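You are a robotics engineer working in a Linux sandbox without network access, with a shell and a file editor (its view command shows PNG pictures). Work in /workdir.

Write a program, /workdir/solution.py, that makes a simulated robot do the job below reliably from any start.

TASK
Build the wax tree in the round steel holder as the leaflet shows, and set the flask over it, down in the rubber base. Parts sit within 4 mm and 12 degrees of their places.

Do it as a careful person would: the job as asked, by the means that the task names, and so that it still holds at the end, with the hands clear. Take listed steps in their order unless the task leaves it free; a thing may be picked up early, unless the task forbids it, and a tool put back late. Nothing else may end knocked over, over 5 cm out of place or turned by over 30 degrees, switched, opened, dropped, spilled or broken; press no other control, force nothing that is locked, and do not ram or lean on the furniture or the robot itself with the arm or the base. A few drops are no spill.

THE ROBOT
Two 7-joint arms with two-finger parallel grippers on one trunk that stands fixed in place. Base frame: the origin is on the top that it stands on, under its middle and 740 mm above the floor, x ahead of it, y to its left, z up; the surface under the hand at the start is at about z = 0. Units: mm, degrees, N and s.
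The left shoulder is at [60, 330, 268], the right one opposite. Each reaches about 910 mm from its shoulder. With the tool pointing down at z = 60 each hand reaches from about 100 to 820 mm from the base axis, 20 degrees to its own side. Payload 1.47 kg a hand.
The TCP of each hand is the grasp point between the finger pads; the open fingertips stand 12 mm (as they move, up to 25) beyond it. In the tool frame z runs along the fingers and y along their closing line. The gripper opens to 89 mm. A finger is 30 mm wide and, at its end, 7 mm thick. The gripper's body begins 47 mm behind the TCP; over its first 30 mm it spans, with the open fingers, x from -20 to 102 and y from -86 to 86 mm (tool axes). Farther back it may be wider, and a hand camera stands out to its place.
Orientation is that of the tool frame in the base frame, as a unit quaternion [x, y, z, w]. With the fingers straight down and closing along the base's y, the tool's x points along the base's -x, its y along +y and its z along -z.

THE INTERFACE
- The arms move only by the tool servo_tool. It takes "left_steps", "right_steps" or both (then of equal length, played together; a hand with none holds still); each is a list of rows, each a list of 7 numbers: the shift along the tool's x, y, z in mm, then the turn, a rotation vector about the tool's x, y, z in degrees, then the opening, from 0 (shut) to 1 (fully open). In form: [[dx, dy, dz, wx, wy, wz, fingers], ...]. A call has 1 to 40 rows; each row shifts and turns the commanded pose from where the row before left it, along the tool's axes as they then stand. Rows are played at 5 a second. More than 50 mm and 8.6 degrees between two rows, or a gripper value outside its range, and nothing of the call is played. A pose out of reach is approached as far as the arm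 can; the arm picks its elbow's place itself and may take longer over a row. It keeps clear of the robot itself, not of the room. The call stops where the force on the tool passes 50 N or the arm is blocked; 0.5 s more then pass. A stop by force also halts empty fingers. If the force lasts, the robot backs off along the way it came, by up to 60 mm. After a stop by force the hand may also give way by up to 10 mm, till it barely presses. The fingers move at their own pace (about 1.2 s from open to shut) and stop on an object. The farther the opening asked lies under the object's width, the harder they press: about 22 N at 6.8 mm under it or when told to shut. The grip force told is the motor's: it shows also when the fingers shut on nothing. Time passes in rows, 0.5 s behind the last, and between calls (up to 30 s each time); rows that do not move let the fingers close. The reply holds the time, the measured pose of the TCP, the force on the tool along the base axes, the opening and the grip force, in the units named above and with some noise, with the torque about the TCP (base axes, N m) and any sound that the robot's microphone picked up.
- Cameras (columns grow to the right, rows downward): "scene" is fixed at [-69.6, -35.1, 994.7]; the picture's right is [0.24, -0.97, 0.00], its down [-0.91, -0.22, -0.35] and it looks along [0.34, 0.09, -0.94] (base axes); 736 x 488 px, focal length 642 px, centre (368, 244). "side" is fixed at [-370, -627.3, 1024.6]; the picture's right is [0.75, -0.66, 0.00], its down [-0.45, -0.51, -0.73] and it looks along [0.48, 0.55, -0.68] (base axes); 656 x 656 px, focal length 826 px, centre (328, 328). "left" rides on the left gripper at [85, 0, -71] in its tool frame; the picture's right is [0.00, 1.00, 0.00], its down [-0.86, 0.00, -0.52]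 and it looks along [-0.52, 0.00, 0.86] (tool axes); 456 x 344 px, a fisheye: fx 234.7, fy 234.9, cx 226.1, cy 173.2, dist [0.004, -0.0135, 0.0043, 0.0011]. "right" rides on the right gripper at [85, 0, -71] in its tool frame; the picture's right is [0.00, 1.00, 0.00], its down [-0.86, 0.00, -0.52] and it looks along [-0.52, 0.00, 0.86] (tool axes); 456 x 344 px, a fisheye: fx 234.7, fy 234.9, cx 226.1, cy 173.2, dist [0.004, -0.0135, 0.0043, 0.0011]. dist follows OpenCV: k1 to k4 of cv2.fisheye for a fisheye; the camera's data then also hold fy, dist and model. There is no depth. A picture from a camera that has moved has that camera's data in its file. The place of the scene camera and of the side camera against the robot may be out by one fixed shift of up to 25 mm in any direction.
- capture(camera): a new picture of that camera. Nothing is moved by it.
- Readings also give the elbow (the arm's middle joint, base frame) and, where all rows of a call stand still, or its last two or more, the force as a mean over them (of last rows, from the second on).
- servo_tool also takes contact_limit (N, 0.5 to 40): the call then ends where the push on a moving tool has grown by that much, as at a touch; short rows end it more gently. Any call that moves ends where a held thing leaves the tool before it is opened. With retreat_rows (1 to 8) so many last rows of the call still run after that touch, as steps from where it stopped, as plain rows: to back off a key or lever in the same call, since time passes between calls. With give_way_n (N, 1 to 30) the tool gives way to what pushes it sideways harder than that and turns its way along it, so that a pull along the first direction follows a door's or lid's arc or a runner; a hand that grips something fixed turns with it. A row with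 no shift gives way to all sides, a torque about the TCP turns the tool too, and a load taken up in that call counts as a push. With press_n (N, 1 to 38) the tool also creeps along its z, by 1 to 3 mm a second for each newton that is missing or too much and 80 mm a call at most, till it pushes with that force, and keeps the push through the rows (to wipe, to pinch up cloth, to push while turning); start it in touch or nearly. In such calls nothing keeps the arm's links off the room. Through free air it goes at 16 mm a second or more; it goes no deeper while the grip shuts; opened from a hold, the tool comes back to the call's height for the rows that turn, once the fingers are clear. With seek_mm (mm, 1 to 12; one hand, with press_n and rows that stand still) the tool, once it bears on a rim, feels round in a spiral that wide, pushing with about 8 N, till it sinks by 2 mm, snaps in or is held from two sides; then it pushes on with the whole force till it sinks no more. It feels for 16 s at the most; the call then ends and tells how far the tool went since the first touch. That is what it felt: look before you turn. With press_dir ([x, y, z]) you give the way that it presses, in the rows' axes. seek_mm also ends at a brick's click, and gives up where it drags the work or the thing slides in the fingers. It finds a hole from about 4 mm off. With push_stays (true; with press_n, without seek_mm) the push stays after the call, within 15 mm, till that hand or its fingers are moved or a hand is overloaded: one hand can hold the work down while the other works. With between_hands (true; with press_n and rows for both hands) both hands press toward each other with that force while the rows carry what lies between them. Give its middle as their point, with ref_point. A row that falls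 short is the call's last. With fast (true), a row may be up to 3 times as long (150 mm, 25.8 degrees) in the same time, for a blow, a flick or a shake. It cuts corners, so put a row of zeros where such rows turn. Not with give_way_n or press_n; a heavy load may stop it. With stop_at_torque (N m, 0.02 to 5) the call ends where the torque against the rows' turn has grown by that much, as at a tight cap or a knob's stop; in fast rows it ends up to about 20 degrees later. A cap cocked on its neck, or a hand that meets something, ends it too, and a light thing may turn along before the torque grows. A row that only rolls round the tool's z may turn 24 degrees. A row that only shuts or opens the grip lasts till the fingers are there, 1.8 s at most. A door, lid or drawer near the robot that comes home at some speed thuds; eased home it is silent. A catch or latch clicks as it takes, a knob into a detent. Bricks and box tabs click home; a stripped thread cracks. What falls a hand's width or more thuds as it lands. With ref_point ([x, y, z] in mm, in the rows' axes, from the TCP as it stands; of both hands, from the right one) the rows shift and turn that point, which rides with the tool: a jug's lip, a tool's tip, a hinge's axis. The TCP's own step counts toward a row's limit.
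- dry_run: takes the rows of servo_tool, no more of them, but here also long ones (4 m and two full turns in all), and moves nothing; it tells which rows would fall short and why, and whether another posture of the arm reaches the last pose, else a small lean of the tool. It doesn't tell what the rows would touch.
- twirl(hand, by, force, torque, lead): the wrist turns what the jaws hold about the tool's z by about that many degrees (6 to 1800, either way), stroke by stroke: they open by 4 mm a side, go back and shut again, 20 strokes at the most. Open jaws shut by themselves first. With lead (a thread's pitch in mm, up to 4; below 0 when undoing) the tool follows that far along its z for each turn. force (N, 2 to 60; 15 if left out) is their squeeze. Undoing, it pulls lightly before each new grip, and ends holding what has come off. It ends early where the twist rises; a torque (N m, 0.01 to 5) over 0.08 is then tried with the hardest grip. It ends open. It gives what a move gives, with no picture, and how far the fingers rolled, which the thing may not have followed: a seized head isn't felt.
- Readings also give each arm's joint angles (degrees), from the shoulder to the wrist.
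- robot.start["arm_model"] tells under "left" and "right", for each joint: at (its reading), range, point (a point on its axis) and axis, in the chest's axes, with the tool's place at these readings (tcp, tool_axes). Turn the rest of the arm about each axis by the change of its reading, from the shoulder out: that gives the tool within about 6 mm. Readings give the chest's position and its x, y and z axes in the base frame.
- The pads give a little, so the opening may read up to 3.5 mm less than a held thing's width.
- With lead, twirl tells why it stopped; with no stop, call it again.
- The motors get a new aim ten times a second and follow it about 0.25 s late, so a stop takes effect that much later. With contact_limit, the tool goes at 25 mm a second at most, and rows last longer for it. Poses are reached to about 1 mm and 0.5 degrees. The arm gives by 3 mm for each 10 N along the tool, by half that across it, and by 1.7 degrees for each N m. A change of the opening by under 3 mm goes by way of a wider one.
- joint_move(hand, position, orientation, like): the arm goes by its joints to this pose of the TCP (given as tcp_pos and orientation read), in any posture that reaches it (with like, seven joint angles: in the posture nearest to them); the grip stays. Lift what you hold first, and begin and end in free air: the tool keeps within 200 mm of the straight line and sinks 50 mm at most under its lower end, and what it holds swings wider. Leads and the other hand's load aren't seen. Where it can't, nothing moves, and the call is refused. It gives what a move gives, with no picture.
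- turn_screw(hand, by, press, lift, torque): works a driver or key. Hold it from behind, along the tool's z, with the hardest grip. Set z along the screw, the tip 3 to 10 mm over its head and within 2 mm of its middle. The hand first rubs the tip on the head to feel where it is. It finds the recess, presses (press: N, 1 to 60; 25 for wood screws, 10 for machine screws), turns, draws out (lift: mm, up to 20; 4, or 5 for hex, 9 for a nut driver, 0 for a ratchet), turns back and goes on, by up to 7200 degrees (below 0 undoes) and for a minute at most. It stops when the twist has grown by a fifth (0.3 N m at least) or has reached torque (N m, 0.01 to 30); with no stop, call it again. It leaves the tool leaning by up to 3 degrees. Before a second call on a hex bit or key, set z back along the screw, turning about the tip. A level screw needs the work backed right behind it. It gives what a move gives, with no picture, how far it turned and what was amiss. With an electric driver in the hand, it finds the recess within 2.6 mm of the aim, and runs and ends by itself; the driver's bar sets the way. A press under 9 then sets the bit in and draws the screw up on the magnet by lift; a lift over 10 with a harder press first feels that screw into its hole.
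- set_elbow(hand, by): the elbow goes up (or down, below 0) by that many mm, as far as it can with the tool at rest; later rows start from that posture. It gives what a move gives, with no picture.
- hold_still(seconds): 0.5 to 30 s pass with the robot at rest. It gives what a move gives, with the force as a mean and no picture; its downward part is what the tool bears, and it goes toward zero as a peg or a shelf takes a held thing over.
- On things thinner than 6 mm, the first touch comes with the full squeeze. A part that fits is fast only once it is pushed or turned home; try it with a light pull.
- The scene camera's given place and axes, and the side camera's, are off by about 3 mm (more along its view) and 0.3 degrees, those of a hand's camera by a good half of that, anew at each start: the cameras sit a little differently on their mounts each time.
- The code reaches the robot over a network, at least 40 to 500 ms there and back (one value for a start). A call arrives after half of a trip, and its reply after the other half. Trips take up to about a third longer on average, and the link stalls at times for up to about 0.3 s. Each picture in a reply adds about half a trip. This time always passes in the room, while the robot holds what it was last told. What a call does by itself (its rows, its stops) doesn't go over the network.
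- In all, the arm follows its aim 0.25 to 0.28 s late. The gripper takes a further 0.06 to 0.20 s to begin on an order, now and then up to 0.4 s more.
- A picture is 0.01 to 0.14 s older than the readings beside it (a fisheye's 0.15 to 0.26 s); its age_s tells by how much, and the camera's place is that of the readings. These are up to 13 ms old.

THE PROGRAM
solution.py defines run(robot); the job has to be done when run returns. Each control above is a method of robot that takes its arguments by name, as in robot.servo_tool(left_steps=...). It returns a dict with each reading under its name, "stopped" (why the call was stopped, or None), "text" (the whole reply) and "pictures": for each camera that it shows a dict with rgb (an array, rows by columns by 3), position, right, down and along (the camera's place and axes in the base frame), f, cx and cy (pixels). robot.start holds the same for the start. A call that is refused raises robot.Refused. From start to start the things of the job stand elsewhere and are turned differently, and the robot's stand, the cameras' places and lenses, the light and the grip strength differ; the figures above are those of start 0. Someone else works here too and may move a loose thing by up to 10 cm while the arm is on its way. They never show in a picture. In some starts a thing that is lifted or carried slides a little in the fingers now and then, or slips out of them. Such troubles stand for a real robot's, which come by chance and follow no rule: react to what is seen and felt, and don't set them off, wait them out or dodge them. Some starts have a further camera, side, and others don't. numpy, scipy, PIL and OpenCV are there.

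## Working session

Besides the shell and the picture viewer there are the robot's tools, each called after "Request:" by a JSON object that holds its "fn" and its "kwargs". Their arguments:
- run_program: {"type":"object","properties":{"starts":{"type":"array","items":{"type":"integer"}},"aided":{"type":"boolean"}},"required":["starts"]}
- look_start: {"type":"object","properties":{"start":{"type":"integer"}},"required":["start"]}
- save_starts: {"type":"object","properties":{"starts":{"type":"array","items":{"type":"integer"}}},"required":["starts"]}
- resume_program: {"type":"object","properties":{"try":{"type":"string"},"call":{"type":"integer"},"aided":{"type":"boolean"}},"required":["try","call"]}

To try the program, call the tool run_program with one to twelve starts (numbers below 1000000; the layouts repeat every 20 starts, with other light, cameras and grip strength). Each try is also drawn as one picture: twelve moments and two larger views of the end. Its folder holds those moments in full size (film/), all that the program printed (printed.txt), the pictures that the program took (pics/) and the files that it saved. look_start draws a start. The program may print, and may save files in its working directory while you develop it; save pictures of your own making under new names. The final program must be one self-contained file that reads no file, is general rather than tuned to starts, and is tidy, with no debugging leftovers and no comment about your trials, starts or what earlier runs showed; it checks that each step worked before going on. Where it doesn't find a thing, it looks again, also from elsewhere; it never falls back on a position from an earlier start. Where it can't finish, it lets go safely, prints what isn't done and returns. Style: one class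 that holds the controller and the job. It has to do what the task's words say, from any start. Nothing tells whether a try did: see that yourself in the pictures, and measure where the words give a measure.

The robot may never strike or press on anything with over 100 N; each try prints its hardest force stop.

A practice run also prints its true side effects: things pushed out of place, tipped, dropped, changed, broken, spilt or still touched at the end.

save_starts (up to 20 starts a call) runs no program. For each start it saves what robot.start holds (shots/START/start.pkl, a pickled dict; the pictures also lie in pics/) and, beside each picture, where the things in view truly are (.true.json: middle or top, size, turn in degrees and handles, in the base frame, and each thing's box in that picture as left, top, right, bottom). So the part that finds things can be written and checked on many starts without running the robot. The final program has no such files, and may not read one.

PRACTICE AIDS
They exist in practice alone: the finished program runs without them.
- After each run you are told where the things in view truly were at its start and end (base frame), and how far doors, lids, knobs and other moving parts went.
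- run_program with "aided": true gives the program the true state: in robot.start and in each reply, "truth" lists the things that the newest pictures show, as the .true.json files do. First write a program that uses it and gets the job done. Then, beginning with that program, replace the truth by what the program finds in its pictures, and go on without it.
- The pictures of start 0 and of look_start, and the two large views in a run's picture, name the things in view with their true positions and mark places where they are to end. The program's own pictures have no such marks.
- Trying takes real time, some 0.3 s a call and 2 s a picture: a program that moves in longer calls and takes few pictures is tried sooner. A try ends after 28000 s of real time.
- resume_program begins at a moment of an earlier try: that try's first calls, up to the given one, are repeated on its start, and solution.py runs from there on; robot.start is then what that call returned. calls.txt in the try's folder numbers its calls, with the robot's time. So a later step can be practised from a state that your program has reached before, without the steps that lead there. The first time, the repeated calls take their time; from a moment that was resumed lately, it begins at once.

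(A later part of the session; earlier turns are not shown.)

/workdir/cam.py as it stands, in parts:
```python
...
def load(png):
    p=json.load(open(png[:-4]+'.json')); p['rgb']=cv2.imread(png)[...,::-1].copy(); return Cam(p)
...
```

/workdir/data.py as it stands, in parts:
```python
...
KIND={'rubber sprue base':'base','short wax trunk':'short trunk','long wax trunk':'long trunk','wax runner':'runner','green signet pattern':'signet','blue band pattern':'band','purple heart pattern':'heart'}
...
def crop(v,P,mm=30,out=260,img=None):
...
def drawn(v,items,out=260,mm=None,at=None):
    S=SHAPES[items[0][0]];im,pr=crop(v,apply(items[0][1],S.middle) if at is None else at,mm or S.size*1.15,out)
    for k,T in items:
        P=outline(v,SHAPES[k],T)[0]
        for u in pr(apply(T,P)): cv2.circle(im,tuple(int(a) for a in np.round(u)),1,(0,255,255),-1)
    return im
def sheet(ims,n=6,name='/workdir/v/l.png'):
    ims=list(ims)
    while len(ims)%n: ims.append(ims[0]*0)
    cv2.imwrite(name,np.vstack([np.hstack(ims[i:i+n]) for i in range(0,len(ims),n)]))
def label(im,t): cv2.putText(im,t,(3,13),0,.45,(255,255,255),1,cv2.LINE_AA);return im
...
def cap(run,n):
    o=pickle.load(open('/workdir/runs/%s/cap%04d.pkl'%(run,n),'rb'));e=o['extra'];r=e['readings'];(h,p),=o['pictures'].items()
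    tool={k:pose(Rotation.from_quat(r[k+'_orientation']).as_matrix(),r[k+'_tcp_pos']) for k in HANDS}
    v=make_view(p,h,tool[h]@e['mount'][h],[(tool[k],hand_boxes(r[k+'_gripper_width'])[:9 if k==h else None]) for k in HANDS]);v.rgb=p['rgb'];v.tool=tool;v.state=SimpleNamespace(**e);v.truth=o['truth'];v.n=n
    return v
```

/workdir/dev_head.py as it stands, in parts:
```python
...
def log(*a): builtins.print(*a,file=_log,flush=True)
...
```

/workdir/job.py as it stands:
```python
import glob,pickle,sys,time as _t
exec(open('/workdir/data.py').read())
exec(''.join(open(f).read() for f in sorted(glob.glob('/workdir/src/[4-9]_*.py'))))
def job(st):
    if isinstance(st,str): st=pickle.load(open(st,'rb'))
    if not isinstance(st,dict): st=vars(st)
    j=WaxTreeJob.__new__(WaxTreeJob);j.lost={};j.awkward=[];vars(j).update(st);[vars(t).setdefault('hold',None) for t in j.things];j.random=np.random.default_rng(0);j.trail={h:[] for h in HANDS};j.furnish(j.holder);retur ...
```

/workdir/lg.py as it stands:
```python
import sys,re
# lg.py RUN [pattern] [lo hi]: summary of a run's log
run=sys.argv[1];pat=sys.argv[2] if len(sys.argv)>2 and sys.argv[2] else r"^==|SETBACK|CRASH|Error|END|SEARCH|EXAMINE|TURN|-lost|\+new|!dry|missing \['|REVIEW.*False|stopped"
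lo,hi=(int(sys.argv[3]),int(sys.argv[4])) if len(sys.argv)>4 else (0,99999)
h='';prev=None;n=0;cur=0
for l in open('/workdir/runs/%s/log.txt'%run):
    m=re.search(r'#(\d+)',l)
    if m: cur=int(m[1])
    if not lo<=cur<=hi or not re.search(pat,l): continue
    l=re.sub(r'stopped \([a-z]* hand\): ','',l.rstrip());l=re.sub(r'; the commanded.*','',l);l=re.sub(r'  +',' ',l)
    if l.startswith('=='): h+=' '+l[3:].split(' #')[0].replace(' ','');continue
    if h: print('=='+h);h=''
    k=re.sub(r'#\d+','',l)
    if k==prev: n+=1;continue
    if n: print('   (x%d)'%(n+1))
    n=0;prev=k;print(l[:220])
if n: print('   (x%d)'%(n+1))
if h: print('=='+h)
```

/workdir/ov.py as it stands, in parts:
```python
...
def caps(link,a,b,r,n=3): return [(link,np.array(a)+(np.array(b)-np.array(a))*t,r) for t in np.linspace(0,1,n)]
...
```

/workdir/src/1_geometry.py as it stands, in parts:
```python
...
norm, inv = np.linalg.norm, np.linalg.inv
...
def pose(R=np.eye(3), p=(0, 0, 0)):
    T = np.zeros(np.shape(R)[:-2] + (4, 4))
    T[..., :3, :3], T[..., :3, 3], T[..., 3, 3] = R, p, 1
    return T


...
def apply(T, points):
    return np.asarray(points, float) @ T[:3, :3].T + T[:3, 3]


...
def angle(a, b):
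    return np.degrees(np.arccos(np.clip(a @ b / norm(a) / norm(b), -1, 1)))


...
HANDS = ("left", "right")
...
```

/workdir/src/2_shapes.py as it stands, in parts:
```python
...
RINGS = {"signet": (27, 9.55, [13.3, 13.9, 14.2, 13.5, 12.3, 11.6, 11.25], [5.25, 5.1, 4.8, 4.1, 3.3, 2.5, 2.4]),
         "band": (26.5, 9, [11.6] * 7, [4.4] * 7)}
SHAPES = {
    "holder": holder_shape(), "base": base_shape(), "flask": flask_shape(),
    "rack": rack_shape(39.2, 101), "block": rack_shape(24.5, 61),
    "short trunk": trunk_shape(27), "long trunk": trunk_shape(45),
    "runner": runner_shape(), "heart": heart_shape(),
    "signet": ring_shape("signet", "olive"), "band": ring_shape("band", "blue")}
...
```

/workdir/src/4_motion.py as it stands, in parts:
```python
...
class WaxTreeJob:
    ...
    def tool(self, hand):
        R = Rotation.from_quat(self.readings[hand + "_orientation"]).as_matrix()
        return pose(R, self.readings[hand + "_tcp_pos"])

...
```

```bash
cd /workdir && python lg.py 027_start1 . 285 316 | cut -c1-120; cat > t58.py <<'E'
exec(open('/workdir/job.py').read())
# t58.py RUN mm caps...: crops round the held part with its outline
run=sys.argv[1];ims=[]
for n in map(int,sys.argv[3:]):
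    v=cap(run,n);s=v.state;h=[k for k in HANDS if s.load[k]][0];T=v.tool[h]@s.load[h].T
    ims.append(label(drawn(v,[(s.load[h].kind,T)],400,float(sys.argv[2])),str(n)))
    tr=[u for u in v.truth if KIND.get(u['name'])==s.load[h].kind and norm(np.array(u['centre'])-apply(T,SHAPES[s.load[h].kind].middle))<25]
    print(n,'model centre',apply(T,[0,0,20.2]).round(1),'tilt %.0f'%angle(T[:3,2],Z),[(u['centre'],u['tilt'],u['yaw']) for u in tr])
sheet(ims,min(3,len(ims)))
E
OMP_NUM_THREADS=1 python t58.py 027_start1 32 310 311 316 322 341 342
```

```text
 #286 510s servo r [234.7 80.7 53.7] F [-0.3 0.4 0.8] w 23.0 L4
 #287 511s servo r [233.5 80.8 53.7] F [ 0.7 0. -0.8] w 23.0 L
 #288 515s servo r [232.4 80.5 42.5] F [-0.4 0.1 -0.2] w 23.0 L3
 LETGO foot [231.6 105. 6.2] off [-0.9 -0. -2.8]
 #289 517s servo r [232.4 80.6 42.6] F [-0.2 0.2 0.3] w 28.8 L
 #290 519s servo r [232.7 80.7 98.6] F [ 0.5 -0.2 -0.1] w 28.8 L
 #291 520s servo r [232.6 80.8 98.7] F [ 0.2 -0.3 -1.4] w 50.3 L
 #293 capture right
PICK #293 left signet[229.8 104.5 33.3] y-178 t0 s0.79 tilt 0 cost 34 hold 0 seat
 #294 526s joint r [167.1 181.8 215.8] F [-0.6 -0.2 0.2] w 50.3 [ -1 24 73 116 16 52 47]
 #295 528s joint r [378.9 25.8 263.6] F [ 0.6 -0.5 -0.1] w 50.3 [ 0 6 37 108 25 76 16]
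 #296 530s joint r [ 424.3 -177.2 439.9] F [-0.5 0.2 -0.3] w 50.3 [ 0 -12 2 100 33 100 -15]
 #297 532s joint l [334.3 78.6 274.5] F [-0.6 -0.2 0.1] w 50.6 [ 15 -21 14 131 26 74 13]
 #298 534s joint l [230.1 104.7 117.9] F [-0.9 -0.2 0.1] w 50.6 [ 28 -31 28 162 18 47 41]
 #300 capture left
 #302 537s servo l [230.1 104.5 118. ] F [ 0.6 0. -0.6] w 15.1 L
 #303 540s servo l [230.2 104.5 82.9] F [ 0.2 -0.9 0. ] w 15.1 L4
 #304 542s servo l [229.6 104.8 62.9] F [-0.2 -0.4 -0.2] w 15.1 L3
 #305 544s servo l [229.6 104.8 62.9] F [-0.4 1.4 -0.5] w 10.9 L
 #306 546s servo l [229.3 104. 118.5] F [0.6 0.8 0.2] w 10.9 L
 got w 10.9 (10.5) signet[229.8 104.3 33.3] y-175 t0 s0.79
 #307 548s joint l [329.8 -28.9 290.2] F [ 0.3 0.1 -0.8] w 10.9 [ 31 -18 17 128 17 55 49]
 #308 549s joint l [455.2 -64.1 456.5] F [0.4 0.2 0. ] w 10.9 [35 -4 5 95 15 62 55]
 #310 capture left
 #311 capture right
 GAUGE #311 2 signet agree 0.39 dfoot [-1. -0.2 0.8] drot [-0. -1.6 -0. ]
 #312 556s joint l [424.4 176.8 440.2] F [-0.5 -0.3 0.7] w 10.9 [ 1 -12 1 100 33 100 -15]
 #313 557s joint l [415.7 52.3 281.6] F [ 0.1 -0.1 -0.5] w 10.9 [ 27 -4 4 113 16 74 22]
 #314 559s joint l [306.9 -69.3 147.4] F [ 0.4 0.1 -0.5] w 10.9 [ 57 5 1 125 -2 49 60]
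 INSERT #314 signet 2 left yaw 180 lean 2
 #316 capture left
 GAUGE #316 1 signet agree 0.49 dfoot [ 0.7 -0.1 0. ] drot [-0.1 1. 0. ]
 REFIT #316 lower runner [-0.3 0.1] yaw -179.0 -> -179.4 agree 0.80
310 model centre [462.6 -81.  425.1] tilt 31 [([463.0, -81.0, 425.0], 31, -158.0)]
311 model centre [462.6 -81.  425.1] tilt 31 [([463.0, -81.0, 425.0], 31, -158.0)]
316 model centre [308.2 -69.1 110.8] tilt 0 [([309.0, -69.0, 111.0], 8, 180.0)]
322 model centre [306.7 -69.1  58.7] tilt 0 [([308.0, -69.0, 59.0], 8, 180.0)]
341 model centre [462.9 -81.4 424.1] tilt 30 [([464.0, -81.0, 424.0], 31, -158.0)]
342 model centre [462.9 -81.4 424.1] tilt 30 [([464.0, -81.0, 424.0], 31, -158.0)]
```

View /workdir/v/l.png

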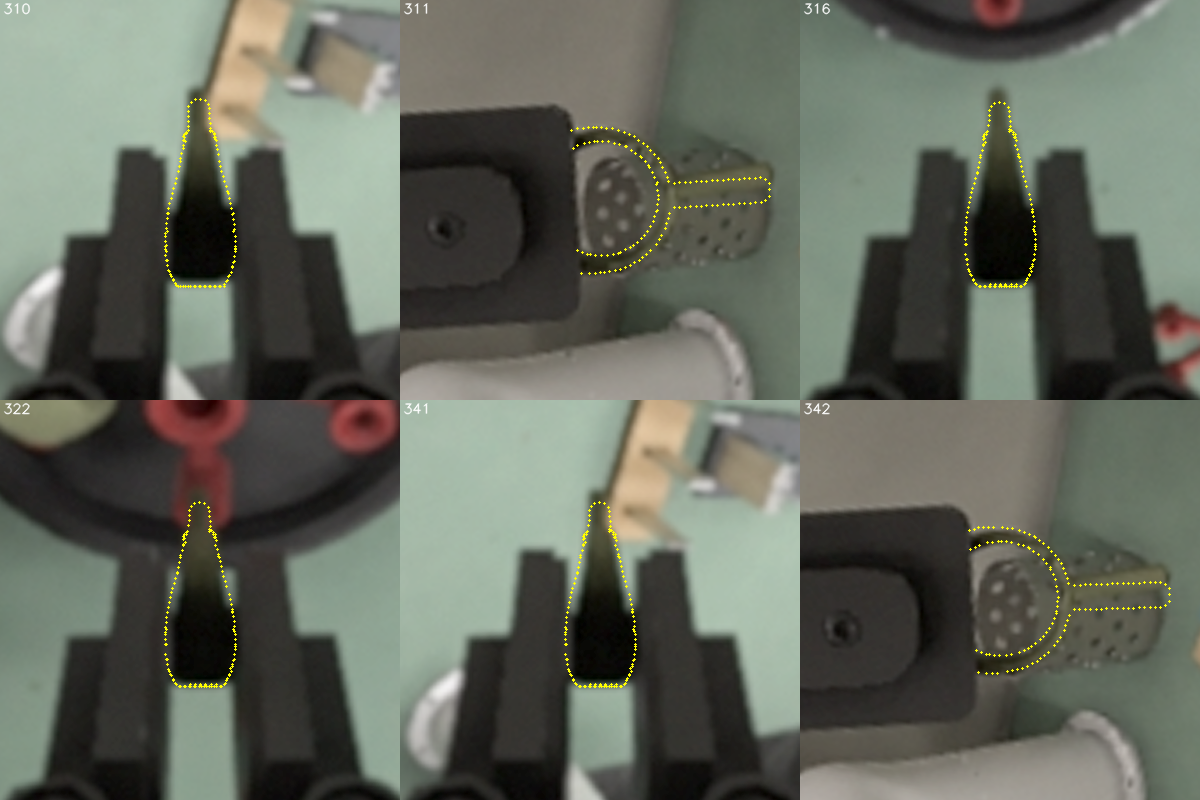

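```bash
cd /workdir && cat > t59.py <<'E'
exec(open('/workdir/job.py').read())
import re
out=[]
for f in sorted(glob.glob('runs/019*/log.txt')+glob.glob('runs/023*/log.txt')+glob.glob('runs/027*/log.txt')):
    run=f[5:-8];g=None;ins=None
    for l in open(f):
        m=re.match(r' GAUGE #(\d+) 2 (signet|band) agree ([\d.]+)',l)
        if m: g=m;ins=None
        if re.match(r' INSERT #\d+ (signet|band)',l): ins=l
        m=re.match(r' LEAN #(\d+) ([\d.]+)',l)
        if m and g and ins:
            o=pickle.load(open('runs/%s/cap%04d.pkl'%(run,int(m[1])),'rb'));s=o['extra'];h=[k for k in HANDS if s['load'][k]]
            if h:
                h=h[0];r=s['readings'];T=pose(Rotation.from_quat(r[h+'_orientation']).as_matrix(),r[h+'_tcp_pos'])@s['load'][h].T
                tr=[u for u in o['truth'] if KIND.get(u['name'])==g[2] and norm(np.array(u['centre'])-apply(T,[0,0,20]))<10]
                if tr: out.append((run,int(g[1]),g[2],float(g[3]),tr[0]['tilt'],float(m[2])))
            g=None
pickle.dump(out,open('q4.pkl','wb'))
for kind in RINGS:
    a=np.array([o[3:] for o in out if o[2]==kind]);print(kind,len(a),'tilt hist',np.bincount(a[:,1].astype(int)),'first lean>4.5',(a[:,2]>4.5).sum(),'agree pct',np.percentile(a[:,0],[5,25,50,75]))
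for o in out:
    if o[4]>2 or o[5]>4.5: print(o)
E
OMP_NUM_THREADS=1 python t59.py
```

```text
signet 123 tilt hist [49 41 18  5  5  0  0  0  3  2] first lean>4.5 23 agree pct [0.46 0.55 0.6  0.64]
band 92 tilt hist [39 51  1  0  0  0  0  0  0  0  0  0  0  0  0  0  0  0  0  0  0  1] first lean>4.5 1 agree pct [0.45 0.49 0.55 0.6 ]
('019_start10', 345, 'signet', 0.54, 4, 1.3)
('019_start10', 415, 'signet', 0.48, 3, 6.5)
('019_start2', 450, 'signet', 0.46, 4, 1.2)
('019_start6', 367, 'signet', 0.51, 1, 11.2)
('019_start6', 584, 'signet', 0.48, 2, 5.9)
('019_start6', 993, 'band', 0.45, 1, 5.4)
('019_start7', 247, 'signet', 0.5, 3, 0.4)
('019_start7', 476, 'signet', 0.49, 4, 9.3)
('019_start7', 555, 'signet', 0.51, 4, 2.9)
('019_start8', 270, 'signet', 0.64, 2, 8.1)
('019_start8', 343, 'signet', 0.66, 0, 5.7)
('023_start15', 468, 'signet', 0.54, 3, 3.6)
('023_start16', 976, 'band', 0.52, 21, 0.1)
('023_start18', 242, 'signet', 0.65, 2, 5.4)
('023_start18', 531, 'signet', 0.71, 0, 10.4)
('023_start18', 564, 'signet', 0.69, 0, 7.7)
('023_start18', 595, 'signet', 0.71, 0, 8.3)
('023_start18', 622, 'signet', 0.73, 0, 8.0)
('023_start18', 651, 'signet', 0.74, 0, 11.7)
('023_start4', 519, 'signet', 0.49, 3, 3.5)
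('027_start1', 311, 'signet', 0.39, 8, 13.0)
('027_start1', 342, 'signet', 0.45, 9, 13.9)
('027_start1', 375, 'signet', 0.43, 8, 14.9)
('027_start1', 406, 'signet', 0.43, 9, 18.2)
('027_start1', 436, 'signet', 0.43, 8, 16.6)
('027_start1', 603, 'signet', 0.49, 3, 9.1)
('027_start1', 697, 'signet', 0.52, 4, 9.6)
('027_start17', 403, 'signet', 0.65, 0, 5.8)
('027_start19', 893, 'signet', 0.55, 1, 4.8)
('027_start3', 314, 'signet', 0.62, 2, 8.0)
('027_start3', 507, 'signet', 0.68, 0, 7.1)
```

```bash
cd /workdir && cat > t60.py <<'E'
exec(open('/workdir/job.py').read())
out=[o for o in pickle.load(open('q4.pkl','rb')) if o[2]=='signet']
sel=[o for o in out if o[4]>2 and (o[0]!='027_start1' or o[1]>600)][:10]+[o for o in out if o[4]==0][::8][:5]
ims=[]
for o in sel:
    v=cap(o[0],o[1]);s=v.state;h=[k for k in HANDS if s.load[k]][0];T=v.tool[h]@s.load[h].T
    ims.append(label(crop(v,apply(T,[0,0,15]),45,290)[0],'%s %s a%.2f t%d'%(o[0][1:].replace('_start','/'),h[0],o[3],o[4])))
sheet(ims,5)
v=cap('027_start1',311);print(v.camera.round(2),v.tool['left'].round(2))
E
OMP_NUM_THREADS=1 python t60.py
```

```text
[[   0.3    -0.72   -0.63  513.94]
 [  -0.78   -0.56    0.27 -183.63]
 [  -0.55    0.41   -0.73  501.35]
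 [   0.      0.      0.      1.  ]] [[  0.94   0.27   0.2  454.9 ]
 [  0.33  -0.82  -0.47 -64.1 ]
 [  0.04   0.51  -0.86 456.4 ]
 [  0.     0.     0.     1.  ]]
```

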